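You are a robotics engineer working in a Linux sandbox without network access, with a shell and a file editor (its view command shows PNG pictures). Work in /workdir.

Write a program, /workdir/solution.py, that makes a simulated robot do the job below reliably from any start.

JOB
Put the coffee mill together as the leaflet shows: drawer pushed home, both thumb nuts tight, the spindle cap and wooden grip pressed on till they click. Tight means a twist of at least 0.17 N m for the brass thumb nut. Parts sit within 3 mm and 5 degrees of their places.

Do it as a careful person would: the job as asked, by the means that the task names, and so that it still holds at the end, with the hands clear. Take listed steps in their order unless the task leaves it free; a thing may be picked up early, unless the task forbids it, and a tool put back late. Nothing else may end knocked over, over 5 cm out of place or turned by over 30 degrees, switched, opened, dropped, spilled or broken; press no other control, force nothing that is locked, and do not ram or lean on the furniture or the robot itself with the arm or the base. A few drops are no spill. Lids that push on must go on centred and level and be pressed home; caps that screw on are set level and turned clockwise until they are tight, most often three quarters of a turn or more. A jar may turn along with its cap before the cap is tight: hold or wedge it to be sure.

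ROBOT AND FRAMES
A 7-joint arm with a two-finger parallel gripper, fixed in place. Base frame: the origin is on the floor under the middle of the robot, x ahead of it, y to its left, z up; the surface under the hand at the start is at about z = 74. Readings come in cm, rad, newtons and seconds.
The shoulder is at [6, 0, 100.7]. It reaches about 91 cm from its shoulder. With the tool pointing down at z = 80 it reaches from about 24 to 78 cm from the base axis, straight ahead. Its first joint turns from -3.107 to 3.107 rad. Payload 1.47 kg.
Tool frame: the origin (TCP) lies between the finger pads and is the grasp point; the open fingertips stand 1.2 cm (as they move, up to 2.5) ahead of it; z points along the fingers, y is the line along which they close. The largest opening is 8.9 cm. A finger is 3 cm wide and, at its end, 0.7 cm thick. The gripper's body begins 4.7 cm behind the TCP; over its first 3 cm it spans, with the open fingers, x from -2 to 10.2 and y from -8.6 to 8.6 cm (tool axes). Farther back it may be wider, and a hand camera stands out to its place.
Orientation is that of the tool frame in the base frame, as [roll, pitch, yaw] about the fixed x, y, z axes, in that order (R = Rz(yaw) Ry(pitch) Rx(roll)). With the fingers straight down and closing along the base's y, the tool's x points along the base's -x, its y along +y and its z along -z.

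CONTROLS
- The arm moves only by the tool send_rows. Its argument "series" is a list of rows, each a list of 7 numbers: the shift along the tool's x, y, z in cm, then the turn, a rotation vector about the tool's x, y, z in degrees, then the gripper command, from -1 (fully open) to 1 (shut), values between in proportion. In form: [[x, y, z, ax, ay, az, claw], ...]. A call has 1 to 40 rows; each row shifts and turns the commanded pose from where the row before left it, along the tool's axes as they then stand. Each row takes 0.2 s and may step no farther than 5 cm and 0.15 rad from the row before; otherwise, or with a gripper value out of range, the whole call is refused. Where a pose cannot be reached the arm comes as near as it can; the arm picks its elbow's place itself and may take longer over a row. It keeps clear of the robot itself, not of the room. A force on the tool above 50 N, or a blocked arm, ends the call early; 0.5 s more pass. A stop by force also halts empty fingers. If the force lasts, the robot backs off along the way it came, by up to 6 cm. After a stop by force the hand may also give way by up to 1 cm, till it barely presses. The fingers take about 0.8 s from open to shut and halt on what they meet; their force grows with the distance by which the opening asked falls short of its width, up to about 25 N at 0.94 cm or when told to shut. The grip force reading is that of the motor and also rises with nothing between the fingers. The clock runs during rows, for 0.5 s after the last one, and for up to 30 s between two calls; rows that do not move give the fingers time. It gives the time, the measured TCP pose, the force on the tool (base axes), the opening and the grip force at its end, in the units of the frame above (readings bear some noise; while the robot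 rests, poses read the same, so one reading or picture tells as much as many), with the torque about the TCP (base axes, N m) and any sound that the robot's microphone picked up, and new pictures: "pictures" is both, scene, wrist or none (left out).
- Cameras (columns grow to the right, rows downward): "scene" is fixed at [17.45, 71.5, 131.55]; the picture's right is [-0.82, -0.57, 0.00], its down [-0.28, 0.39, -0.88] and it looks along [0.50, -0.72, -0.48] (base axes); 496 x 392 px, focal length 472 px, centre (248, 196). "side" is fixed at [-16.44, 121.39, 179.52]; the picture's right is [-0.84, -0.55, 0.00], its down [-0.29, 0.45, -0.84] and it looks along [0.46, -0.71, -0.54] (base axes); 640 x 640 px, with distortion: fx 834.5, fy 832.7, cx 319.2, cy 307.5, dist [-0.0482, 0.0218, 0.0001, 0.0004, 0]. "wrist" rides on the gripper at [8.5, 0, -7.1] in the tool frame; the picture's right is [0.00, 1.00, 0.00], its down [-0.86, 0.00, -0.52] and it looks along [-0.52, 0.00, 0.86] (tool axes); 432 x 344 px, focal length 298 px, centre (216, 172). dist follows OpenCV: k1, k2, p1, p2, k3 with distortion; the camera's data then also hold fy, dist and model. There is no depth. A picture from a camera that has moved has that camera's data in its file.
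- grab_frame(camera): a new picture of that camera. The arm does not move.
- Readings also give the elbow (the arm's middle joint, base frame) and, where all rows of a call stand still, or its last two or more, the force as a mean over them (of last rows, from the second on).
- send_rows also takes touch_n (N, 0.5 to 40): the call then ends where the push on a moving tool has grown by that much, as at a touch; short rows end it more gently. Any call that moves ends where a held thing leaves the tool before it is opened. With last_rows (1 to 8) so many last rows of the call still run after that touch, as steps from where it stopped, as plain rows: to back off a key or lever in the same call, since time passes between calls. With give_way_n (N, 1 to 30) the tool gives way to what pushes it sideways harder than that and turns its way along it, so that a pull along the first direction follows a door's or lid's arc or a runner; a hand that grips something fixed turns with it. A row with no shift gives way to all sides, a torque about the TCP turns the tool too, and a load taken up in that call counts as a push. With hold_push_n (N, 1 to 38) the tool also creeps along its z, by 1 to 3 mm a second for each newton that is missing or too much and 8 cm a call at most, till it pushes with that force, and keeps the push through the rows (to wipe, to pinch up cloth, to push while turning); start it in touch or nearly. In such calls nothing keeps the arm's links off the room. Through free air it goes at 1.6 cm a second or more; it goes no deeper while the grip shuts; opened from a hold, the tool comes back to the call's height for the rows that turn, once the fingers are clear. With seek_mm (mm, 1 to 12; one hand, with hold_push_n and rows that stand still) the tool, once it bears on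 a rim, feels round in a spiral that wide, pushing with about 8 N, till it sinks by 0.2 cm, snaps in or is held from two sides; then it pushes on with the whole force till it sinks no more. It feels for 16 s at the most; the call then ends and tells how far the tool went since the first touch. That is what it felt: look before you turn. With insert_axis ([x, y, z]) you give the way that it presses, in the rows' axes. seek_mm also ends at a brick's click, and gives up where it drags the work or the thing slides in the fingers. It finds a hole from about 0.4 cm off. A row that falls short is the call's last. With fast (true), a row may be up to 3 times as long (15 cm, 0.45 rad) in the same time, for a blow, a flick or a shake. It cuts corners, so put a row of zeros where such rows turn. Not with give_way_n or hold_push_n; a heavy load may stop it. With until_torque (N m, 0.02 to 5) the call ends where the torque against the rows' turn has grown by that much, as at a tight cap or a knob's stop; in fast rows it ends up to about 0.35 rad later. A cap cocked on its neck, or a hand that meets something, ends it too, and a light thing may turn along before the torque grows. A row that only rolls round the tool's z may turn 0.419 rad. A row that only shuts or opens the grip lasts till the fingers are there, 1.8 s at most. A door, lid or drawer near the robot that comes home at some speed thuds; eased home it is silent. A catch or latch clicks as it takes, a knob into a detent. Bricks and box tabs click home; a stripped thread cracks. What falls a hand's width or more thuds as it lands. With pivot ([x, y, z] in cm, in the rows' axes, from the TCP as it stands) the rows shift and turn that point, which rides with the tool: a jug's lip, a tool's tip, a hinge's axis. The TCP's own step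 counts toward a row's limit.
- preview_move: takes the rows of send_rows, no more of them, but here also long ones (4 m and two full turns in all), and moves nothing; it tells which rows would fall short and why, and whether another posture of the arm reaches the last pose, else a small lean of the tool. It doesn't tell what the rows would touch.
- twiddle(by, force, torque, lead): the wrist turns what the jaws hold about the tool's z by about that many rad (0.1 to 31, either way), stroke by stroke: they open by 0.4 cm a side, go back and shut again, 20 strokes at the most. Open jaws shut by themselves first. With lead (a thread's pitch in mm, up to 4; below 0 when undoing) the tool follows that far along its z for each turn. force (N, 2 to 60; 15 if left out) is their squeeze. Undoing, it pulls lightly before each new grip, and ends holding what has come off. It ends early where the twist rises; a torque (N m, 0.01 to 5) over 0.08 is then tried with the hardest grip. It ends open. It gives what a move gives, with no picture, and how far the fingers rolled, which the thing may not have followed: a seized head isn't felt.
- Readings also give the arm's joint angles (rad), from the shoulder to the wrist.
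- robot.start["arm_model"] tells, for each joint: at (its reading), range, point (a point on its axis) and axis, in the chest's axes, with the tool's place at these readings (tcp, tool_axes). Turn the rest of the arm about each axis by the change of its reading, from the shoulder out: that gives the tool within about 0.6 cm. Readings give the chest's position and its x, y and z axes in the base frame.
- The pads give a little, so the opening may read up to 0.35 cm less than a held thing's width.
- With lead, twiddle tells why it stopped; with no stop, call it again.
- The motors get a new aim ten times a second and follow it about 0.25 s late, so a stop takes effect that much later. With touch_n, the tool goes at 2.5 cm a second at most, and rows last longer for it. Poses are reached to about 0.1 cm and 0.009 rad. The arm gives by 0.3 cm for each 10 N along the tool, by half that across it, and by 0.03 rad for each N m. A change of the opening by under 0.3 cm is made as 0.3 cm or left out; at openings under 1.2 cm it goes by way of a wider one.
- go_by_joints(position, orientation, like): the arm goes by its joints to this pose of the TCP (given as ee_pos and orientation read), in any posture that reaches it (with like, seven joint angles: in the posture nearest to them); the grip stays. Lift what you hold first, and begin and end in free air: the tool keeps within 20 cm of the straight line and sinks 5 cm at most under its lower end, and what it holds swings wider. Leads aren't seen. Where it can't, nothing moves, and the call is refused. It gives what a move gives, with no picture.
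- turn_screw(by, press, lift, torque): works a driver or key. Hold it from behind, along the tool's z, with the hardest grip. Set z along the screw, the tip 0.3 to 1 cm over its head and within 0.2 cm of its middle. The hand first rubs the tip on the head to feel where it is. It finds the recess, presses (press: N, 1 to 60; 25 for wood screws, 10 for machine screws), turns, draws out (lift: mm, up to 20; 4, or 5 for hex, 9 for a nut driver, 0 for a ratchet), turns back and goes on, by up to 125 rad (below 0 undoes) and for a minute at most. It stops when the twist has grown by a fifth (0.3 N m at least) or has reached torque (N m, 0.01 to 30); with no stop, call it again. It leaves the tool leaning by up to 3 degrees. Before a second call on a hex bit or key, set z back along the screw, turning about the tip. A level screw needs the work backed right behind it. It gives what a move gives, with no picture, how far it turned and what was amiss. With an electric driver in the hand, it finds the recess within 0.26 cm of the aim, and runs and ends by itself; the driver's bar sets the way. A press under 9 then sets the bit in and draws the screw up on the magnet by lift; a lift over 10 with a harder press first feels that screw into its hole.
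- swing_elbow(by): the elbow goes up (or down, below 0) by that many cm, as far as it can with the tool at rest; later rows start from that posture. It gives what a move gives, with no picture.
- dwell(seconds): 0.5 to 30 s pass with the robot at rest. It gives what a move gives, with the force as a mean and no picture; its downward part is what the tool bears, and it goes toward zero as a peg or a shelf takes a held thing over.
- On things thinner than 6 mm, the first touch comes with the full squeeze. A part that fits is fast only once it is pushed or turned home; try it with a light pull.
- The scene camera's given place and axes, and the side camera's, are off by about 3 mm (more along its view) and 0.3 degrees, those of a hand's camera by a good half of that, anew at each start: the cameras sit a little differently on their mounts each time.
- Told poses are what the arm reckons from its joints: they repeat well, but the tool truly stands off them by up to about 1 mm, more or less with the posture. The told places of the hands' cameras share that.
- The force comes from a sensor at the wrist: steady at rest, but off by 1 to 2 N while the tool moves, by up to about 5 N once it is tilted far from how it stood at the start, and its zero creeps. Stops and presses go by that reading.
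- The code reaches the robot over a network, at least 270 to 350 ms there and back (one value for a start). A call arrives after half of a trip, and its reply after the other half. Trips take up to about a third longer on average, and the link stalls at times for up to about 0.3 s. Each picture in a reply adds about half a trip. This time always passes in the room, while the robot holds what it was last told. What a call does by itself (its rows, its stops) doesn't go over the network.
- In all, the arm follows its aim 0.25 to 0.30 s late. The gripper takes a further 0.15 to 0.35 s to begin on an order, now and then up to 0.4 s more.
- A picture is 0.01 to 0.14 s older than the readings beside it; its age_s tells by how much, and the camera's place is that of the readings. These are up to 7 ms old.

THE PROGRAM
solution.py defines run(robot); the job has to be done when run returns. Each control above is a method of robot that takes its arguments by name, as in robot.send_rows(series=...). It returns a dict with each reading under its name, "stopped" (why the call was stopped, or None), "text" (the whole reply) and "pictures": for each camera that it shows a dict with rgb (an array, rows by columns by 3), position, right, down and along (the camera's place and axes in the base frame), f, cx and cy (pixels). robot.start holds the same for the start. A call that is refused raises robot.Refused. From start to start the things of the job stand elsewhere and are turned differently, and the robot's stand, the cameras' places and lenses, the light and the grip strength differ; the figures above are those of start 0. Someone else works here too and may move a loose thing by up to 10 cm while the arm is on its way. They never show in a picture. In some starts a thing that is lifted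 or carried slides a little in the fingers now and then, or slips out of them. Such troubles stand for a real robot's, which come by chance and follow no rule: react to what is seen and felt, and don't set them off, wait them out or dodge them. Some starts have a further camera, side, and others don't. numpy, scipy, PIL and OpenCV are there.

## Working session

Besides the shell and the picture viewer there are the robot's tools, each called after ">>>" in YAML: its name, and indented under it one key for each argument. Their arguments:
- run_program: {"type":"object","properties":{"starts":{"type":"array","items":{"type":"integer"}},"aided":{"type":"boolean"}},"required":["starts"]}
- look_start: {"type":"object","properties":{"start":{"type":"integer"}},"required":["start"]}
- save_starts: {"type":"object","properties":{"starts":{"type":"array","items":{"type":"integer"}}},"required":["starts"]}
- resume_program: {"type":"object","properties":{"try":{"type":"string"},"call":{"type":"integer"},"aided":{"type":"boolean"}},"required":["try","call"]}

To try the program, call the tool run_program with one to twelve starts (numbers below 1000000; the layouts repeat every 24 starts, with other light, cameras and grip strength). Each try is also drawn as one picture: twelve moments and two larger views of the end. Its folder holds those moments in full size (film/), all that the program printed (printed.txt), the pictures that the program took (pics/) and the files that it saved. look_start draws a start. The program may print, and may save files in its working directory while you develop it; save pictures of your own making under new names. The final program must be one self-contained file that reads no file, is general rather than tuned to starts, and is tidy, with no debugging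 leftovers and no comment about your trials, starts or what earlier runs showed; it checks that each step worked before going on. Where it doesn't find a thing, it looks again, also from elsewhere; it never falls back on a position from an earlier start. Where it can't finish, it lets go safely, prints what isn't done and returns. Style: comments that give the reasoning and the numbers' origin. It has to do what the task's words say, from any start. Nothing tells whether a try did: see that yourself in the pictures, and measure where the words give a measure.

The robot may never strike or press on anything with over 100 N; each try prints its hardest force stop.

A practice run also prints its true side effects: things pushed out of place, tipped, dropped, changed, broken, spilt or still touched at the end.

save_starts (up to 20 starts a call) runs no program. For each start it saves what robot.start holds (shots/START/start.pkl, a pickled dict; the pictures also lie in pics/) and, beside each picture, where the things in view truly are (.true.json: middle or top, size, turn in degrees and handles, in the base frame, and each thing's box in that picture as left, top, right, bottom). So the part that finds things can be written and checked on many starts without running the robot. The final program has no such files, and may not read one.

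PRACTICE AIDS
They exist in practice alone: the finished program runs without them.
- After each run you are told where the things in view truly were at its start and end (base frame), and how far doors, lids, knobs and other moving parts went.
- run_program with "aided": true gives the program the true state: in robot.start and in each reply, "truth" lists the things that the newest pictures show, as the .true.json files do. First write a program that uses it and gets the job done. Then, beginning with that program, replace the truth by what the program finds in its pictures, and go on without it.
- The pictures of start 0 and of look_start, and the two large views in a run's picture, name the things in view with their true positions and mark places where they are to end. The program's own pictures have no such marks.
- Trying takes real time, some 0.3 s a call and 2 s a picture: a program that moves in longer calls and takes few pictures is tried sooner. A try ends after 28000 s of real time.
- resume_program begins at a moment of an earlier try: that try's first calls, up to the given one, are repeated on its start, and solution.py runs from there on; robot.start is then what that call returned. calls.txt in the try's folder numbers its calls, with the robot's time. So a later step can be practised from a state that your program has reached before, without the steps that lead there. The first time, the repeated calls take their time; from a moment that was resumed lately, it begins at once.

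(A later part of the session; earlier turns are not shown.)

```bash
cd /workdir; cat src/d_view.py
```

```text
# ---------------------------------------------------------------- pictures

class Thing:
    """A shape at a pose; the pose is None while nobody knows where it is."""

    def __init__(self, shape, pose=None):
        self.shape, self.pose = shape, pose

    @property
    def middle(self):
        return carry(self.pose, self.shape.middle)

    def distance(self, points):
        return self.shape.distance(carry(inverse(self.pose), points))


def told_camera(picture):
    pose = shift(*picture["position"])
    pose[:3, :3] = Rotation.from_matrix(
        np.transpose([picture["right"], picture["down"], picture["along"]])).as_matrix()
    return pose


class Lens:
    """Where the wrist camera is told to sit on the hand, by how much it is off,
    and how it renders the table's colour."""

    def __init__(self, picture, tool):
        self.mount = inverse(tool) @ told_camera(picture)
        self.error = np.eye(4)
        self.table_tint = np.zeros(3)


class View:
    """One picture of the wrist camera, with its sharp edges."""

    BINS = 8                    # edge directions that the coarse search tells apart
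    TWIST = 2.5                 # an edge that is 23 degrees askew counts as 2 px away

    def __init__(self, picture, lens, opening):
        self.rgb, self.lens, self.opening = picture["rgb"], lens, opening
        self.told = told_camera(picture)
        self.focal = picture["f"]
        self.centre = np.array([picture["cx"], picture["cy"]]) - 0.5
        self.size = np.array(self.rgb.shape[1::-1])
        self.tool = self.told @ inverse(lens.mount)

    @property
    def camera(self):
        return self.told @ self.lens.error

    def project(self, points):
        """Pixels of points, and their depths."""
        camera = self.camera
        local = (points - camera[:3, 3]) @ camera[:3, :3]
        depth = np.maximum(local[..., 2], 1e-3)
        return self.centre + self.focal * local[..., :2] / depth[..., None], depth

    def across(self, points, directions):
        """For bits of edge: the unit normal in the picture, and by how many
        pixels they move along it for a shift by 1 cm along x, y and z."""
        camera = self.camera
        sight = points - camera[:3, 3]
        plane = np.cross(sight, directions)
        local = plane @ camera[:3, :2]
        scale = np.maximum(length(local), 1e-9)[..., None]
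        return local / scale, plane / scale * self.focal / (sight @ camera[:3, 2])[..., None]

    def framed(self, pixels):
        return ((pixels > 3) & (pixels < self.size - 4)).all(-1)

    @cached_property
    def open_area(self):
        """The pixels that the fingers leave free, less the picture's rim."""
        mask = np.pad(np.ones(self.size[::-1] - 2, np.uint8), 1)
        for finger in fingers(round(self.opening, 1), 0.15).solids:
            corners = np.array([(*c, z) for c in finger.loops[0] for z in finger.heights])
            pixels = self.project(carry(self.tool @ finger.at, corners))[0]
            cv2.fillConvexPoly(mask, cv2.convexHull(np.int32(np.clip(pixels, -9000, 9000))), 0)
        return mask.astype(bool)

    def area_beside(self, things):
        """The open pixels that are well clear of these things."""
        free = self.open_area.astype(np.uint8)
        for thing in things:
            pixels, depth = self.project(carry(thing.pose, thing.shape.skin))
            if depth.max() > 5:
                hull = cv2.convexHull(np.int32(pixels[depth > 5]))
                cv2.polylines(cv2.fillConvexPoly(free, hull, 0), [hull], True, 0, 4)
        return free.astype(bool)

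    def pick(self, image, pixels):
        u, v = np.moveaxis(np.clip(pixels + 0.5, 0, self.size - 1).astype(int), -1, 0)
        return image[v, u]

    def shows(self, points):
        pixels = self.project(points)[0]
        return self.framed(pixels) & self.pick(self.open_area, pixels)

    def on_level(self, pixels, z):
        """The points at a height that pixels show."""
        camera = self.camera
        rays = np.c_[(pixels - self.centre) / self.focal, np.ones(len(pixels))] @ camera[:3, :3].T
        return camera[:3, 3] + rays * (z - camera[2, 3]) / np.minimum(rays[:, 2:], -0.05)

    def tint(self, pixels):
        """Colours as the logarithms of red to green, of blue to green and of the
        brightness, less those of the table: the camera's cast and gain drop out."""
        red, green, blue = np.moveaxis(np.log(self.pick(self.rgb, pixels) + 8.0), -1, 0)
        return np.stack([red - green, blue - green, (red + green + blue) / 3], -1) - self.lens.table_tint

    @cached_property
    def edges(self):
        """Sharp edges to a fraction of a pixel, with their unit normals.  Shadows
        and the table's grain are soft, so they fail the test for a narrow peak."""
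        smooth = cv2.GaussianBlur(self.rgb.astype(np.float32), (0, 0), 0.7)
        dx, dy = (cv2.Scharr(smooth, -1, *order, scale=1 / 32) for order in ((1, 0), (0, 1)))
        xx, xy, yy = ((a * b).mean(2) for a, b in ((dx, dx), (dx, dy), (dy, dy)))
        angle = np.arctan2(2 * xy, xx - yy) / 2
        strength = np.sqrt((xx + yy + np.hypot(xx - yy, 2 * xy)) / 2)
        v, u = np.nonzero(strength > max(2.0, 2.5 * np.median(strength)))
        pixels, peak = np.c_[u, v], strength[v, u]
        normals = np.c_[np.cos(angle[v, u]), np.sin(angle[v, u])]
        far_back, back, front, far_front = (ndimage.map_coordinates(
            strength, (pixels + step * normals).T[::-1], order=1, mode="nearest") for step in (-2.5, -1, 1, 2.5))
        keep = (peak >= back) & (peak > front) & (np.minimum(far_back, far_front) < 0.55 * peak)
        offset = (back - front)[keep] / (2 * (back + front - 2 * peak)[keep])
        return pixels[keep] + offset[:, None] * normals[keep], normals[keep]

    def keyed(self, pixels, normals):
        """Pixels with two more coordinates for the edge's direction, whichever side is dark."""
        x, y = normals.T
        return np.c_[pixels, self.TWIST * (x * x - y * y), self.TWIST * 2 * x * y]

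    @cached_property
    def tree(self):
        return cKDTree(self.keyed(*self.edges))

    def bin_of(self, normals):
        return np.arctan2(normals[..., 1], normals[..., 0]) / np.pi * self.BINS

    @cached_property
    def gaps(self):
        """For each direction, the distance to the next such edge in quarter pixels."""
        pixels, normals = self.edges
        maps = np.ones((self.BINS, *self.size[::-1]), np.uint8)
        for number, plane in enumerate(maps):
            u, v = np.clip(pixels + 0.5, 0, self.size - 1).astype(int)[
                np.abs(wrap(self.bin_of(normals) - number, self.BINS)) < 0.9].T
            plane[v, u] = 0
            plane[:] = np.minimum(4 * cv2.distanceTransform(plane, cv2.DIST_L2, 3), 255)
        return maps

    def outline(self, thing, others=(), held=False):
        """The numbers of a thing's bits of edge that should show in this picture."""
        bits = thing.shape.edges[0]
        numbers = np.nonzero(facing(thing.shape, carry(inverse(thing.pose), self.camera[:3, 3])))[0]
        points = carry(thing.pose, bits[numbers, 0])
        if held:                # it lies between the fingers, not behind them
            others = [*others, Thing(fingers(round(self.opening, 1)), self.tool)]
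        numbers = numbers[self.framed(self.project(points)[0]) if held else self.shows(points)]
        points = carry(thing.pose, bits[numbers, 0] + 0.04 * (bits[numbers, 2] + bits[numbers, 3]))
        return numbers[~hidden(points, self.camera[:3, 3], [thing, *others])]

    def sweep(self, shape, pose, offsets, held=False):
        """A quick and rough score for a shape at a pose, shifted by each of many offsets."""
        camera = self.camera
        bits = shape.edges[0][facing(shape, carry(inverse(pose), camera[:3, 3]))]
        bits = bits[::len(bits) // 80 + 1]
        points = carry(pose, bits[:, 0])
        bins = np.round(self.bin_of(self.across(points, bits[:, 1] @ pose[:3, :3].T)[0])).astype(int) % self.BINS
        local = np.float32(camera[:3, :3].T @ (points - camera[:3, 3]).T)[:, :, None] + np.float32(
            camera[:3, :3].T @ offsets.T)[:, None]
        scale = np.float32(self.focal) / np.maximum(local[2], 1e-3)
        u, v = (np.clip(local[k] * scale + np.float32(self.centre[k] + 0.5), 0, self.size[k] - 1).astype(int)
                for k in (0, 1))
        gaps = self.gaps[bins[:, None], v, u] / (4 * scale)
        shown = self.open_area[v, u] | held & (v > 0) & (v < self.size[1] - 1)
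        return np.where(shown, 1 / (1 + (gaps / 0.18) ** 2), 0.25).mean(0)     # an edge 1.8 mm off counts half

    def match(self, thing, numbers, reach):
        """Pair bits of a thing's edge with the picture's edges.  Gives their places,
        their motion as in `across`, the pixels by which they miss, and their length in pixels."""
        bits = thing.shape.edges[0][numbers]
        points, directions = carry(thing.pose, bits[:, 0]), bits[:, 1] @ thing.pose[:3, :3].T
        pixels = self.project(points)[0]
        normals, motion = self.across(points, directions)
        _, found = self.tree.query(self.keyed(pixels, normals), distance_upper_bound=np.hypot(reach, 2.2))
        lost = found == self.tree.n
        miss = np.sum((self.edges[0][np.where(lost, 0, found)] - pixels) * normals, 1)
        span = length(self.project(points + thing.shape.spacing * directions)[0] - pixels)
        return points, motion, np.where(lost, 99.0, miss), span


def hidden(points, eye, things):
    """Which points lie behind one of the things."""
    behind = np.zeros(len(points), bool)
    if not len(points):
        return behind
    middle = points.mean(0)
    spread, sight = length(points - middle).max(), eye - middle

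    def in_line(centre, radius):
        along = np.clip((centre - middle) @ sight / (sight @ sight), 0, 1)
        return length(middle + along * sight - centre) < radius + spread * (1 - along) + 0.5

    for thing in things:
        if in_line(thing.middle, thing.shape.radius):
            back = inverse(thing.pose)
            for solid in thing.shape.solids:
                if in_line(carry(thing.pose, solid.middle), solid.radius):
                    behind |= solid.blocks(carry(back, points), carry(back, eye))
    return behind


def facing(shape, eye):
    """Which bits of edge show toward an eye: creases with a face turned to it
    (both faces, in a hollow), and the outlines of round faces."""
    bits, sharp, hollow = shape.edges
    first, second = (np.einsum("nk,...nk->...n", bits[:, face], eye[..., None, :] - bits[:, 0]) > 0 for face in (2, 3))
    return np.where(sharp, first | second, (first != second) & ~hollow)


def weights(miss, span, reach):
    """Tukey's weights; each 4 px of edge count as one reading that is good to half a pixel."""
    return np.clip(1 - (miss / reach) ** 2, 0, 1) ** 2 * span


LOOSE = (3, 3, 3, 60, 60, 60)   # how far a pose may be off: cm along x, y, z and degrees round them
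STANDING = (3, 3, 0.001, 0.001, 0.001, 60)


def fit(thing, views, others=(), doubt=LOOSE, axes=np.eye(4), reaches=(5, 3, 2, 1.5), held=False, pivot=None):
    """Move a thing till its edges lie on those in the pictures, and give its
    score.  `doubt` tells how far its present pose may be off, along `axes`."""
    frame = np.kron(np.eye(2), axes[:3, :3])
    prior = frame @ np.diag(np.r_[doubt[:3], np.radians(doubt[3:])] ** -2.0) @ frame.T
    pivot = thing.shape.middle if pivot is None else pivot
    gone = np.zeros(6)
    for number, reach in enumerate(reaches):
        if number % 2 == 0:
            shown = [view.outline(thing, others, held) for view in views]
        for _ in range(3):
            about = carry(thing.pose, pivot)
            matrix, pull = prior.copy(), -prior @ gone
            for view, numbers in zip(views, shown):
                points, motion, miss, span = view.match(thing, numbers, reach)
                slope = np.c_[motion, np.cross(points - about, motion)]
                weighted = slope.T * weights(miss, span, reach) / max(1, reach / 1.5) ** 2
                matrix += weighted @ slope
                pull += weighted @ miss
            step = np.linalg.solve(matrix, pull)
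            thing.pose = nudge(step, about) @ thing.pose
            gone += step
    return score(thing, views, others, held)


def evidence(thing, views, others=(), held=False):
    """How many pixels of a thing's visible edges the pictures show within about a pixel,
    and how many there are.  Little visible edge proves little: 10 px more count as missed."""
    found, total = 0.0, 10.0
    for view in views:
        _, _, miss, span = view.match(thing, view.outline(thing, others, held), 2.5)
        found += np.sum(span * np.exp(-(miss / 1.2) ** 2))
        total += span.sum()
    return found, total


def score(thing, views, others=(), held=False):
    return np.divide(*evidence(thing, views, others, held))


def calibrate(lens, views, things, others=()):
    """Find how the camera sits on its mount, together with the poses of large
    things that stand flat on the table and show from many sides.  The task puts
    the mount's error at about 2 mm and 0.2 degrees."""
    doubt = np.r_[[0.2] * 3, np.radians([0.2] * 3), np.tile([3, 3, 0.001, 1e-5, 1e-5, 1], len(things))]
    gone = np.zeros(len(doubt))
    gone[:6] = np.r_[lens.error[:3, 3], rotation_vector(lens.error)]
    shown = [(view, number, view.outline(thing, [t for t in others if t is not thing]))
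             for view in views for number, thing in enumerate(things)]
    for reach in (6, 5, 4, 3, 3, 2, 2, 1.5, 1.5):
        matrix, pull = np.diag(doubt ** -2.0), -gone / doubt ** 2
        for view, number, numbers in shown:
            points, motion, miss, span = view.match(things[number], numbers, reach)
            camera = view.camera
            slope = np.zeros((len(points), len(doubt)))
            slope[:, :6] = -np.c_[motion @ camera[:3, :3], np.cross(points - camera[:3, 3], motion) @ camera[:3, :3]]
            slope[:, 6 + 6 * number:12 + 6 * number] = np.c_[motion, np.cross(points - things[number].middle, motion)]
            # The edges of one picture share the arm's error, so together they count for less.
            weighted = slope.T * weights(miss, span, reach) / 20
            matrix += weighted @ slope
            pull += weighted @ miss
        step = np.linalg.solve(matrix, pull)
        gone += step
        lens.error = lens.error @ nudge(step[:6])
        for thing, own in zip(things, step[6:].reshape(-1, 6)):
            thing.pose = nudge(own, thing.middle) @ thing.pose
```

```bash
cd /workdir; cat src/e_find.py
```

```text
# ---------------------------------------------------------------- finding things

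# Ranges of View.tint for each kind of surface: lowest and highest of its three numbers.
GREEN = (-0.55, -0.05, -0.7), (-0.25, 0.2, 0.7)
BLACK = (-0.6, -0.1, -9), (0.05, 0.6, -0.85)
STEEL = (-0.6, 0.13, -1.6), (-0.08, 0.6, 1.2)
DULL_STEEL = (-0.6, -0.15, -1.8), (0.0, 0.6, -0.05)   # it mirrors the board or the table
BRASS = (-0.35, -3, -1.8), (0.32, -0.1, 1.2)
PALE_BRASS = (-0.35, -3, -1.8), (0.13, -0.05, 1.2)
BRONZE = (0.12, -1.2, -1.8), (0.5, -0.1, 1.2)
RED = (0.36, -0.1, -1.2), (1.2, 0.5, 1.0)
OAK = (-0.1, -0.18, -1.2), (0.1, 0.18, 0.8)
WOOD = (-0.15, -0.7, -1.6), (0.35, 0.15, 0.7)

GRID = np.stack(np.meshgrid(np.arange(24, 97, 0.5), np.arange(-80, 80, 0.5), indexing="ij"), -1)    # over the table


def within(tints, colour):
    return ((tints > colour[0]) & (tints < colour[1])).all(-1)


def lattice(reach, step, first=X, second=Y):
    """Offsets that fill a disc."""
    line = np.arange(-(reach // step), reach // step + 0.5) * step
    offsets = (line[:, None, None] * first + line[:, None] * second).reshape(-1, 3)
    return offsets[length(offsets) <= reach + 1e-6]


def tilt_of(pose):
    return float(angle_between(pose[:3, 2], Z))


class Part(Thing):
    """A part of the mill, with the places where the fingers can pinch it.  It looks the
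    same at `spins` turns round its axis (0: at every turn), and with `flips` also
    upside down.  Fallen over, it leans by `lies` degrees."""

    def __init__(self, name, shape, colour, pinches, spins=0, flips=False, lies=90):
        super().__init__(shape)
        self.name, self.colour, self.pinches = name, colour, tuple(pinches)
        self.spins, self.flips, self.lies = spins, flips, lies
        self.last = None        # where it was last known to be
        self.seat = None        # its place in the mill's frame, once it is on the mill

    def lose(self):
        self.last, self.pose, self.seat = self.middle, None, None

    def alike(self, pose):
        """The poses that can't be told from this one."""
        sides = [np.eye(4)] + self.flips * [turn(Y, 180, self.shape.middle)]
        return np.array([pose @ turn(Z, yaw) @ side for side in sides for yaw in range(0, 360, 360 // (self.spins or 24))])

    def likelihood(self, pose):
        """Most parts stand upright, or nearly so on a board's edge; few lean oddly."""
        tilt = min(tilt_of(pose), 180 - tilt_of(pose)) if self.flips else tilt_of(pose)
        return 1.0 if tilt < 20 else 0.95 if abs(tilt - self.lies) < 15 else 0.85

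    def attitudes(self, upright):
        """Turns to try in a search, so close together that no edge is over 3 mm off."""
        step = min(20, np.degrees(0.6 / self.shape.size))

        def angles(span):
            return np.linspace(0, span, int(np.ceil(span / step)), False)

        if self.spins:
            sides = [(X, 0)] if upright else [(X, 90), (X, -90), (X, 180), (X, 155), (Y, 90), (Y, -90), (Y, 168)]
            return [turn(Z, yaw) @ turn(*side) for side in sides for yaw in angles(360 / self.spins)]
        if upright:             # a wide part may stand with one side on a board's edge
            return [np.eye(4)] + [turn(Z, yaw) @ turn(Y, 11) for yaw in range(0, 360, 30) if 1.9 < self.shape.bounds[1, 0]]
        tilts = np.r_[angles(90)[1:], 90, [] if self.flips else 180 - angles(90)]
        return [turn(Z, yaw / max(0.02, np.sin(np.radians(tilt)))) @ turn(Y, tilt)
                for tilt in tilts for yaw in angles(360 * max(0.02, np.sin(np.radians(tilt))))]


def colour_share(views, colours, z, things=()):
    """For each point of the grid at a height, the share of pictures that show it in
    one of these colours, and the number of pictures that show it past the things."""
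    points = np.dstack([GRID, np.full(GRID.shape[:2], z)])
    right, seen = np.zeros(GRID.shape[:2]), np.zeros(GRID.shape[:2])
    for view in views:
        pixels = view.project(points)[0]
        shown, tints = view.pick(view.area_beside(things), pixels), view.tint(pixels)
        seen += shown
        right += shown & np.any([within(tints, colour) for colour in colours], 0)
    return right / np.maximum(seen, 1), seen


def patches(mask, least):
    """The grid points of each patch that covers so many square cm, the largest first."""
    labels, count = ndimage.label(ndimage.binary_opening(mask, iterations=2))
    found = [GRID[labels == number + 1] for number in range(count)]
    return sorted((np.float32(patch) for patch in found if len(patch) / 4 > least), key=len, reverse=True)


def learn_table_tint(lens, views):
    """Most of what the pictures show is the table, whose wood is redder than green and greener than blue."""
    lens.table_tint = np.zeros(3)
    points = np.c_[GRID[::4, ::4].reshape(-1, 2), np.full(GRID[::4, ::4, 0].size, TABLE)]
    tints = np.concatenate([view.tint(view.project(points[view.shows(points)])[0]) for view in views])
    lens.table_tint = np.median(tints[tints[:, 0] - tints[:, 1] > 0.2], 0)


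def find_boards(views):
    """The two largest green patches, the left one first."""
    green = patches(colour_share(views, [GREEN], TABLE + BOARD)[0] > 0.3, 300)[:2]
    if len(green) < 2:
        raise Trouble("the two boards with the parts are not in sight")
    boards = []
    for shape, patch in zip((LEFT_BOARD, RIGHT_BOARD), sorted(green, key=lambda patch: -patch[:, 1].mean())):
        middle, _, yaw = cv2.minAreaRect(patch)
        boards.append(Thing(shape, shift(*middle, TABLE) @ turn(Z, wrap(yaw, 90))))
        fit(boards[-1], nearest_views(views, boards[-1].middle, 9), doubt=STANDING, reaches=(12, 8, 5, 3))
    return boards


def find_leaflet(views, board):
    """The leaflet's foot runs along the far edge of the right board."""
    pose, offsets = shift(*board.pose[:2, 3], TABLE) @ shift(16.3, -3), lattice(6, 0.3)
    scores = sum(view.sweep(LEAFLET, pose, offsets) for view in nearest_views(views, pose[:3, 3] + 8 * Z, 5))
    return Thing(LEAFLET, shift(*offsets[scores.argmax()]) @ pose)


def find_clutter(views, things):
    """Things such as cloths that have no part in the job: patches in neither the table's
    nor the boards' colour, and larger than any part.  Each is boxed in 4 cm high."""
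    share, seen = colour_share(views, [OAK, GREEN], TABLE + 1, things)
    foreign = ndimage.gaussian_filter(np.float32((share < 0.3) & (seen > 0)), 2.5) > 0.6
    outlines = [cv2.convexHull(patch)[:, 0] for patch in patches(foreign, 160)]
    return [Thing(Shape(Solid(outline, (0, 4))), shift(z=TABLE)) for outline in outlines]


def find_mill(views):
    """The mill has the only wide black disc; its edges then tell how it is turned."""
    disc = np.float32(length(np.dstack(np.mgrid[-8:9, -8:9])) < 8.5)
    blackness = cv2.filter2D(colour_share(views, [BLACK], TABLE + 9.3)[0], -1, disc / disc.sum())
    place = np.array([*GRID.reshape(-1, 2)[blackness.argmax()], TABLE])
    views, offsets = nearest_views(views, place + 9 * Z, 7), lattice(1.5, 0.3)
    scores = np.array([sum(view.sweep(MILL, shift(*place) @ turn(Z, yaw), offsets) for view in views)
                       for yaw in range(0, 180, 3)])
    yaw, offset = np.unravel_index(scores.argmax(), scores.shape)
    mill = Thing(MILL, shift(*place + offsets[offset]) @ turn(Z, 3 * yaw))
    if face_front(mill, views) < 0.35:
        raise Trouble("the mill is not in sight")
    return mill


def face_front(mill, views):
    """Only the drawer's opening and the wider foot tell the mill's front from its back."""
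    other = Thing(MILL, mill.pose @ turn(Z, 180))
    scores = [fit(thing, views, doubt=STANDING, reaches=(8, 5, 3, 2)) for thing in (mill, other)]
    if scores[1] > scores[0]:
        mill.pose = other.pose
    return max(scores)


def nearest_views(views, point, count):
    """The pictures that look most nearly at a point."""
    return sorted(views, key=lambda view: angle_between(point - view.camera[:3, 3], view.camera[:3, 2])
                  + 30 * ~view.shows(point))[:count]


def seeds(part, views, things, z, homes, count):
    """Places at a height where sharp edges crowd that have the part's colour on one side
    and belong to none of the things known.  Those near one of its likely homes come first."""
    crowd, seen = np.zeros(GRID.shape[:2]), np.zeros(GRID.shape[:2])
    boards = [thing for thing in things if SLAB in thing.shape.solids]
    for view in views:
        free = view.area_beside(thing for thing in things if thing not in boards and thing.middle[2] > z - 1.2)
        pixels, normals = view.edges
        keep = view.pick(free, pixels) & (within(view.tint(pixels + 2 * normals), part.colour)
                                                       | within(view.tint(pixels - 2 * normals), part.colour))
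        points = view.on_level(pixels[keep], z)
        for board in boards:
            points = points[np.abs(SLAB.distance(carry(inverse(board.pose), points) * [1, 1, 0] + 0.4 * Z) - 0.1) > 0.49]
        crowd += np.histogram2d(*points[:, :2].T, [np.r_[line, 99] - 0.25 for line in (GRID[:, 0, 0], GRID[0, :, 1])],
                                weights=view.project(points)[1] / view.focal)[0]
        seen += view.shows(np.dstack([GRID, np.full(GRID.shape[:2], z)]))
    size = min(part.shape.size, 4.5)
    crowd = ndimage.gaussian_filter(crowd / (seen + 0.5), 1.4 * size)
    peaks = (crowd == ndimage.maximum_filter(crowd, int(3 * size) | 1)) & (crowd > 0.003)
    away = np.min([length(GRID[peaks] - home[:2]) for home in homes], 0)
    return [np.array([*place, z]) for place in GRID[peaks][np.argsort(-crowd[peaks] / (1 + (away / 28) ** 4))[:count]]]


def colour_of(thing, views, others):
    tints = [np.zeros((0, 3))]
    for view in views:
        points = carry(thing.pose, thing.shape.core)
        points = points[view.shows(points)]
        tints.append(view.tint(view.project(points[~hidden(points, view.camera[:3, 3], others)])[0]))
    tints = np.concatenate(tints)
    return np.median(tints, 0) if len(tints) else np.full(3, 9.0)


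def belief(part, pose, views, others):
    """The score of a pose.  It counts for nothing inside something or in mid air, for less if most of it
    is hidden, and for less the more its colour is off; metal mirrors what is round it, so a little is no fault."""
    guess = Thing(part.shape, pose)
    views, skin = nearest_views(views, guess.middle, 5), carry(pose, part.shape.skin)
    near = [other for other in others if length(other.middle - guess.middle) < other.shape.radius + part.shape.radius + 1]
    gap = min([skin[:, 2].min() - TABLE] + [other.distance(skin).min() for other in near])
    shared = sum(np.mean(other.distance(carry(pose, part.shape.core)) < -0.05) for other in near if isinstance(other, Part))
    if abs(gap) > 0.7 or shared > 0.1:
        return 0.0
    tint = colour_of(guess, views, others)
    off = length((tint - np.clip(tint, *part.colour)) / (0.15, 0.15, 0.4))
    found, total = evidence(guess, views, others)
    return found / max(total, 0.5 * evidence(guess, views)[1]) * part.likelihood(pose) * (1 - 0.5 * gap ** 2) * np.exp(-off ** 2)


def best_shift(shape, pose, views, offsets, held=False):
    scores = np.mean([view.sweep(shape, pose, offsets, held) for view in views], 0)
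    return scores.max(), shift(*offsets[scores.argmax()]) @ pose


def first(pair):
    return pair[0]


def guesses(part, seed, views, upright):
    """The poses near a seed that the pictures speak for most."""
    size = part.shape.size
    views, offsets = nearest_views(views, seed, 4), lattice(0.7 + 0.9 * size, 0.2 + 0.025 * size)
    found = []
    for attitude in part.attitudes(upright):
        height = -carry(attitude, part.shape.skin - part.shape.middle)[:, 2].min()
        pose = shift(*seed + (height - 0.9) * Z) @ attitude @ shift(*-part.shape.middle)
        found.append(best_shift(part.shape, pose, views[:2 if size > 4 else 1], offsets))
    best = []
    for _, pose in sorted(found, key=first)[-10:]:
        # One picture leaves the distance open: slide along its line of sight till the others agree.
        sight = unit(carry(pose, part.shape.middle) - views[0].camera[:3, 3])
        worth, pose = best_shift(part.shape, pose, views, np.arange(-2, 2.1, 0.2)[:, None] * sight)
        best.append((worth * part.likelihood(pose), pose))
    return best


def climb(shape, pose, views):
    """Better a guess in steps that are wide enough to get past a neighbouring edge."""
    cube = 0.2 * np.array(list(itertools.product(range(-3, 4), repeat=3)))
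    step = min(12, np.degrees(0.4 / shape.size))
    worth, pose = best_shift(shape, pose, views, cube)
    for _ in range(4):
        middle = carry(pose, shape.middle)
        turned = max((best_shift(shape, turn(axis, sign * step, middle) @ pose, views, cube[length(cube) < 0.45])
                      for axis in (X, Y, Z) for sign in (1, -1)), key=first)
        if turned[0] < worth + 0.005:
            break
        worth, pose = turned
    return pose


def locate(part, views, others, places, upright, fits=6):
    """Search pictures for a part at some places, upright or in all other attitudes.
    Gives the best score and its pose."""
    best = 0.0, None
    for _, pose in sorted((guess for seed in places for guess in guesses(part, seed, views, upright)), key=first)[::-1][:fits]:
        nearest = nearest_views(views, carry(pose, part.shape.middle), 5)
        guess = Thing(part.shape, climb(part.shape, pose, nearest[:4]))
        fit(guess, nearest, others, (1, 1, 0.3, 15, 15, 15), reaches=(4, 2.5, 2, 1.5))
        best = max(best, (belief(part, guess.pose, views, others), guess.pose), key=first)
        if best[0] > 0.75:
            break
    return best


SURE, FAIR = 0.64, 0.42         # true fits score 0.6 to 0.9; a wrong shape on a real thing gets up to 0.55


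def find_parts(parts, views, things, homes):
    """Give each of these parts its pose, if the pictures show it.  The clear cases
    are settled first, so that a doubtful one can't take the place of another part."""
    things, hopes = list(things), {part: (0.0, None) for part in parts}

    def settle(part, least):
        if hopes[part][0] > least:
            hopes[part] = belief(part, hopes[part][1], views, things), hopes[part][1]
        if hopes[part][0] > least:
            part.pose = hopes.pop(part)[1]
            things.append(part)

    for upright, least in ((True, SURE), (True, SURE - 0.08), (False, SURE)):
        for part in list(hopes):
            count = int(np.clip((28 if upright else 12) / part.shape.size, 3, 14))
            places = seeds(part, views, things, TABLE + 1.5, homes, count)
            hopes[part] = max(hopes[part], locate(part, views, things, places, upright), key=first)
            settle(part, least if part.shape.size > 4 else SURE)    # a long outline seldom fits by chance
    for part in sorted(hopes, key=lambda part: -hopes[part][0]):
        settle(part, FAIR)
```

```bash
cd /workdir; cat src/c_shapes.py
```

```text
# ---------------------------------------------------------------- solid models

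def box(x0, x1, y0, y1):
    return np.array([[x0, y0], [x1, y0], [x1, y1], [x0, y1]], float)


def arc(radius, x=0.0, y=0.0, start=0.0, end=352.5, count=48):
    angles = np.radians(np.linspace(start, end, count))
    return np.c_[x + radius * np.cos(angles), y + radius * np.sin(angles)]


def tube(inner, outer, top, foot=0.0):
    return box(inner, outer, foot, top)


def around(loop, spacing):
    """Walk round an anticlockwise loop.  Gives its corners with the outward
    normals before and after them, and evenly spread points with their normal."""
    sides = np.roll(loop, -1, 0) - loop
    normals = unit(sides[:, ::-1] * [1, -1])
    ends = np.cumsum(length(sides))
    count = max(12, int(ends[-1] / spacing))
    along = (np.arange(count) + 0.5) * ends[-1] / count
    side = np.searchsorted(ends, along)
    points = loop[side] + sides[side] - unit(sides[side]) * (ends[side] - along)[:, None]
    return (loop, np.roll(normals, 1, 0), normals), (points, normals[side])


class Solid:
    """A flat outline with holes, either drawn along z between two heights or,
    without heights, turned round z.  Loops run anticlockwise.  A dark solid
    takes up room but shows no edges."""

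    def __init__(self, outline, heights=None, holes=(), at=np.eye(4), dark=False):
        self.loops = [np.array(outline, float)] + [hole[::-1] for hole in holes]
        self.heights, self.at, self.back, self.dark = heights, at, inverse(at), dark
        low, high = self.loops[0].min(0), self.loops[0].max(0)
        if heights:
            self.bounds = np.array([[*low, heights[0]], [*high, heights[1]]])
        else:
            self.bounds = np.array([[-high[0], -high[0], low[1]], [high[0], high[0], high[1]]])
        self.middle = carry(at, self.bounds.mean(0))
        self.radius = length(self.bounds[1] - self.bounds[0]) / 2
        self.cell = max(0.02, (high - low).max() / 400)
        self.corner = low - 1.5
        self.cells = np.ceil((high - low + 3) / self.cell).astype(int)

    @cached_property
    def table(self):
        """The signed distance to the outline on a fine grid."""
        mask = np.zeros(self.cells[::-1], np.uint8)
        drawn = [[loop for loop in self.loops]] + ([] if self.heights else [[self.loops[0] * [-1, 1]]])
        for loops in drawn:     # a turned outline is mirrored, so that its axis is no surface
            cv2.fillPoly(mask, [np.int32((loop - self.corner) / self.cell * 16) for loop in loops], 1, shift=4)
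        outside, inside = (cv2.distanceTransform(m, cv2.DIST_L2, 0) for m in (1 - mask, mask))
        return np.where(mask, 1 - inside, outside) * np.float32(self.cell)

    def distance(self, points):
        """Signed distance of points that are given in the solid's own frame."""
        x, y, z = points[..., 0], points[..., 1], points[..., 2]
        u, v = (x, y) if self.heights else (np.hypot(x, y), z)
        u, v = (u - self.corner[0]) / self.cell, (v - self.corner[1]) / self.cell
        i, j = np.clip(u, 0, self.cells[0] - 1), np.clip(v, 0, self.cells[1] - 1)
        flat = self.table[(j + 0.5).astype(int), (i + 0.5).astype(int)] + np.hypot(u - i, v - j) * self.cell
        if not self.heights:
            return flat
        beyond = np.maximum(self.heights[0] - z, z - self.heights[1])
        return np.where((flat > 0) & (beyond > 0), np.hypot(flat, beyond), np.maximum(flat, beyond))

    def blocks(self, points, eye):
        """Which lines from points to an eye pass through the solid."""
        points, eye = carry(self.back, points), carry(self.back, eye)
        rays = unit(eye - points) + 1e-9
        cuts = (self.bounds[:, None] - points) / rays
        enter = np.maximum(cuts.min(0).max(1), 0.2)
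        leave = np.minimum(cuts.max(0).min(1), length(eye - points))
        hit = leave > enter
        if hit.any():
            enter, inside = enter[hit, None], (leave - enter)[hit, None]
            along = enter + inside * np.linspace(0.03, 0.97, int(np.clip(inside.max() / 0.2, 4, 32)))
            hit[hit] = self.distance(points[hit, None] + along[..., None] * rays[hit, None]).min(1) < -0.015
        return hit

    def edges(self, spacing):
        """Bits of edge: place, direction and the normals of the two faces that
        meet there.  Round faces count as many narrow flat ones."""
        bits = []

        def add(*vectors):
            bits.append(np.stack(np.broadcast_arrays(*vectors), -2).reshape(-1, 4, 3))

        def level(flat, z):
            return np.c_[flat, np.full(len(flat), z)]

        def spun(flat, angles):
            r, z = np.moveaxis(np.atleast_2d(flat)[:, None], -1, 0)
            return np.stack(np.broadcast_arrays(r * np.cos(angles), r * np.sin(angles), z), -1)

        for loop in self.loops:
            (corners, before, after), (points, normals) = around(loop, spacing)
            if self.heights:
                for z, face in zip(self.heights, (-Z, Z)):
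                    add(level(points, z), np.cross(Z, level(normals, 0)), level(normals, 0), face)
                for z in np.arange(self.heights[0] + spacing / 2, self.heights[1], spacing):
                    add(level(corners, z), Z, level(before, 0), level(after, 0))
                continue
            for corner, a, b in zip(corners, before, after):
                if corner[0] > 0:
                    angles = np.linspace(0, 2 * np.pi, max(12, int(6.3 * corner[0] / spacing)), False)
                    add(spun(corner, angles), spun([1, 0], angles + np.pi / 2), spun(a, angles), spun(b, angles))
            keep = (points[:, 0] > 0.01) & (np.abs(normals[:, 0]) > 0.05)
            points, normals, angles = points[keep], normals[keep], np.radians(np.arange(0, 360, 10))
            add(spun(points, angles), spun(normals[:, ::-1] * [-1, 1], angles),
                spun(normals, angles - np.radians(5)), spun(normals, angles + np.radians(5)))
        bits = np.concatenate(bits) @ self.at[:3, :3].T
        bits[:, 0] += self.at[:3, 3]
        return bits


class Shape:
    """Solids that move as one."""

    def __init__(self, *solids):
        self.solids = solids
        corners = np.concatenate([carry(s.at, list(itertools.product(*s.bounds.T))) for s in solids])
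        self.bounds = np.array([corners.min(0), corners.max(0)])
        self.middle = self.bounds.mean(0)
        self.size = (self.bounds[1] - self.bounds[0]).max() / 2
        self.radius = length(corners - self.middle).max()
        self.spacing = float(np.clip(self.size / 16, 0.14, 0.4))

    def distance(self, points):
        return np.min([s.distance(carry(s.back, points)) for s in self.solids], 0)

    @cached_property
    def edges(self):
        """The bits of edge that lie on the surface, and which of them are creases.
        A ring of points round a crease is far from half buried."""
        bits = np.concatenate([solid.edges(self.spacing) for solid in self.solids if not solid.dark])
        ring = arc(0.12, start=11.25, end=348.75, count=16)
        buried = (self.distance(bits[:, None, 0] + ring[:, :1] * bits[:, None, 2] + ring[:, 1:] * np.cross(
            bits[:, 1], bits[:, 2])[:, None]) < 0).mean(1)
        sharp = angle_between(bits[:, 2], bits[:, 3]) > 35
        keep = (buried < 0.85) & ~(sharp & (np.abs(buried - 0.5) < 0.05))
        bevelled = sharp & (buried < 0.45)      # a bevel of 0.5 mm moves the edge that shows inward
        bits[bevelled, 0] -= 0.02 * (bits[bevelled, 2] + bits[bevelled, 3])
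        return bits[keep], sharp[keep], buried[keep] > 0.55

    @cached_property
    def skin(self):
        """Points spread over the surface, one to each cell of a grid."""
        points = self.edges[0][:, 0]
        return points[np.unique(np.round(points / (3 * self.spacing)), axis=0, return_index=True)[1]]

    @cached_property
    def core(self):
        """Points inside: whichever way it is seen, their pixels show this shape."""
        points = np.random.default_rng(0).uniform(*self.bounds, (4000, 3))
        return points[self.distance(points) < -0.04][:120]


def lathe(*outline):
    return Shape(Solid(outline))


@lru_cache(maxsize=32)
def fingers(opening, grow=0.0):
    """Both fingers as the wrist camera sees them, made larger by `grow`."""
    tip = finger_reach(opening) + grow
    outline = np.array([[-grow, tip], [-grow, tip - 9], [3.0 + grow, tip - 9],
                        [1.2 + grow, tip - 4.3], [0.7 + grow, tip]]) + [opening / 2, 0]
    upright = turn(Z, 90) @ turn(X, 90)
    return Shape(*(Solid(outline, (-1.4 - grow, 1.4 + grow), at=turn(Z, side) @ upright) for side in (0, 180)))


def post(x, y, radius, top, foot=0.0, dark=False):
    return Solid(tube(0, radius, top, foot), at=shift(x, y), dark=dark)


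# The models' sizes were measured in close pictures and between the fingers.  A
# part's frame has its origin under its axis, z up as it sits in the mill.  The
# mill's x points to the right as seen from its front, and its y to the back.
STUD = 6.8                      # the studs stand this far to either side of the spindle
BOLT = [(0, 9), (0.3, 9), (0.3, 14.2), (0.35, 14.3), (0.35, 15.7), (0.2, 15.9), (0, 15.9)]
MILL = Shape(
    Solid(box(-8.8, 8.8, -8.25, 7.75), (0, 1.15)),
    Solid([(-7.8, -6.5), (-4.8, -6.5), (-4.8, 5.3), (4.8, 5.3), (4.8, -6.5), (7.8, -6.5),
           (7.8, 6.5), (-7.8, 6.5)], (1.15, 5.4)),
    Solid(box(-7.8, 7.8, -6.5, 6.5), (5.4, 9.0), holes=[arc(2.6)]),
    Solid(tube(2.3, 4.3, 9.3, 9.0)),
    Solid([(1.7, 5.5), (2.9, 5.5), (2.9, 9.1), (2.3, 9.1), (2.3, 7.8), (1.7, 7.8)], dark=True),
    Solid(tube(0.52, 0.82, 7.6, 6.0)),
    Solid(BOLT, at=shift(STUD)), Solid(BOLT, at=shift(-STUD)))
DRAWER = Shape(
    Solid(box(-4.62, 4.62, 0, 11.3), (0, 0.4)),
    Solid([(-4.62, 0), (-4.14, 0), (-4.14, 10.82), (4.14, 10.82), (4.14, 0), (4.62, 0),
           (4.62, 11.3), (-4.62, 11.3)], (0.4, 4.0)),
    Solid(box(-5.4, 5.4, -1, 0), (0.05, 4.8)),
    Solid([(0, 0), (0.5, 0), (0.5, 1.2), (1.0, 1.2), (1.0, 2.0), (0.6, 2.2), (0, 2.2)],
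          at=shift(0, -1, 2.4) @ turn(X, 90)))
BURR = lathe(*tube(1.52, 2.1, 2.6))
SPINDLE = Shape(
    Solid([(0, 0), (0.4, 0), (0.4, 1.45), (1.0, 1.45), (1.3, 1.8), (0.9, 4.35), (0.4, 4.35), (0.4, 10.4),
           (0.3, 10.4), (0.3, 13.15), (0.2, 13.3), (0, 13.3)]),
    Solid(arc(0.4, start=30, end=330, count=6), (10.4, 12.0)))
SPINDLE_END = lathe((0, 9), (0.38, 9), (0.38, 12), (0.3, 12), (0.3, 13.15), (0.2, 13.3), (0, 13.3))
SPRING = lathe(*tube(0.54, 0.82, 1.95))
COLLAR = lathe(*tube(0.46, 1.1, 0.8))
PILLAR = lathe(*tube(0.37, 0.8, 4.7))
HOPPER = lathe((2.15, 0), (2.65, 0), (2.65, 1.1), (3.4, 1.35), (4.15, 1.8), (4.8, 2.4), (5.28, 3.2), (5.57, 4.22),
               (5.22, 4.22), (4.85, 3.2), (4.4, 2.5), (3.8, 1.9), (3.1, 1.45), (2.15, 1.12))
BRIDGE = Shape(Solid(box(-8, 8, -1.1, 1.1), (0, 0.8), holes=[arc(0.73), arc(0.38, STUD), arc(0.38, -STUD)]))
BUSH = lathe((0.42, 0), (0.65, 0), (0.65, 0.8), (1.2, 0.8), (1.2, 1.5), (0.42, 1.5))
NUT = lathe((0.33, 0), (0.7, 0), (0.7, 0.4), (1.22, 0.4), (1.22, 1.4), (0.33, 1.4))
KNOB = 3.35                     # from the middle of a lid's round edge to its knob
LID = Shape(
    Solid(arc(5.55, 0, 0, 12.3, 167.7, 24), (0.35, 0.72)),
    Solid(arc(5.1, 0, 0, 15, 165, 24), (0, 0.35)),
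    Solid([(0, 0.7), (0.72, 0.7), (0.72, 2.0), (0.45, 2.27), (0, 2.27)], at=shift(0, KNOB)))
WHEEL = lathe(*tube(0.5, 2.0, 0.8))
WASHER = lathe(*tube(0.5, 1.4, 0.4))
THROW = 8.5                     # from the crank's hub to its pin
CRANK = Shape(
    Solid(tube(0.38, 1.2, 1.36)),
    Solid(box(1.0, THROW - 0.5, -0.57, 0.57), (0.55, 1.2)),
    Solid([(0, 0), (0.8, 0), (0.8, 1.3), (0.32, 1.3), (0.32, 3.05), (0.2, 3.2), (0, 3.2)], at=shift(THROW)))
CAP = lathe((0.33, 0), (0.9, 0), (0.9, 1.2), (0.68, 1.5), (0.36, 1.73), (0, 1.8), (0, 1.2), (0.33, 1.2))
GRIP = lathe((0.36, 0), (0.95, 0), (0.95, 1.55), (1.38, 2.2), (1.42, 2.8), (1.38, 3.4), (1.0, 3.9), (0.6, 4.0),
             (0, 4.0), (0, 2.4), (0.36, 2.4))

# The parts are laid out on two green boards; the left one has pegs, pedestals
# and two rails.  Green on green shows no edges to speak of.
BOARD = 0.8
SLAB = Solid(np.concatenate([arc(0.8, x * 14.7, y * 12.7, a, a + 90, 5) for x, y, a in
                             ((1, 1, 0), (-1, 1, 90), (-1, -1, 180), (1, -1, 270))]), (0, BOARD))
LEFT_BOARD = Shape(
    SLAB, Solid(tube(0.45, 0.95, 2.2), at=shift(6, -10.5), dark=True),
    post(-0.5, -6.5, 0.7, 1.4, dark=True), post(-7, -8, 1.0, 1.4, dark=True),
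    *(post(x, y, 0.32, 1.9, dark=True) for x, y in ((-0.5, 10.5), (-0.5, 5), (-0.5, -1), (-6.5, -1), (-0.5, -6.5), (-7, -8))),
    *(Solid(box(-14.6, -10.4, y - 0.4, y + 0.4), (0, 1.6), dark=True) for y in (-3.5, 3.5)))
RIGHT_BOARD = Shape(SLAB, post(-11.5, 9, 0.8, 1.5, dark=True), post(-11.5, 9, 0.32, 1.85, dark=True))
# The leaflet is an A3 sheet that leans back at 60 degrees on a stand behind the right board.
LEAFLET = Shape(Solid([(-0.2, 0), (18.5, 0), (15.6, 27.2)], (-21.2, 21.2), at=turn(X, 90)))
```

```bash
cd /workdir; cat dev/t_pecks.py; cat dev/lg.sh; python dev/t_pecks.py 033 | cut -c1-220
```

```text
import sys,re,glob,collections
res=collections.defaultdict(list)
for f in sorted(glob.glob(f'/workdir/runs/{sys.argv[1]}*/log.txt')):
    step=None; last=None
    for l in open(f):
        m=re.search(r'===== (\w+)',l)
        if m: step=m.group(1)
        m=re.search(r'gate (\S+) (\d+) (\S+)',l)
        if m:
            k=(step,m.group(1)); n=int(m.group(2))
            if n==0: res[k].append([0,f.split('start')[1][:-8]])
            else: res[k][-1][0]=n
for k,v in res.items(): print(*k,len(v),'first try',sum(x[0]==0 for x in v),[f'{x[1]}:{x[0]}' for x in v if x[0]])
#!/bin/bash
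# lg.sh run from to : thinned log between two ===== markers
f=$(ls -d /workdir/runs/*$1 | tail -1)/log.txt
awk -v a="===== $2" -v b="===== $3" 'index($0,a){p=1} p&&index($0,b)&&!index($0,a){exit} p' $f | grep -v " route \|glide\| mill 0\.[5-9]" | cut -c1-${4:-190}
burr 9.3 10 first try 9 ['128:1']
spindle 10.4 10 first try 10 []
spindle 7.6 10 first try 10 []
spring 19.3 11 first try 10 ['133:8']
collar 19.3 10 first try 10 []
pillar 15.9 16 first try 13 ['120:1', '123:1', '136:1']
hopper 19.3 8 first try 8 []
hopper 10.4 8 first try 6 ['127:10', '136:12']
bridge 19.3 8 first try 8 []
bridge 15.9 8 first try 7 ['127:4']
bush 19.3 18 first try 18 []
bush 14.5 12 first try 7 ['120:15', '120:4', '127:15', '135:15', '136:15']
nut 15.9 16 first try 15 ['127:15']
lid 15.2 16 first try 16 []
lid 13.6 15 first try 11 ['124:1', '127:1', '128:2', '135:2']
wheel 19.3 7 first try 7 []
washer 19.3 7 first try 7 []
crank 19.3 7 first try 7 []
cap 19.3 7 first try 6 ['127:15']
grip 19.75 7 first try 3 ['123:1', '123:1', '124:1', '135:9']
```

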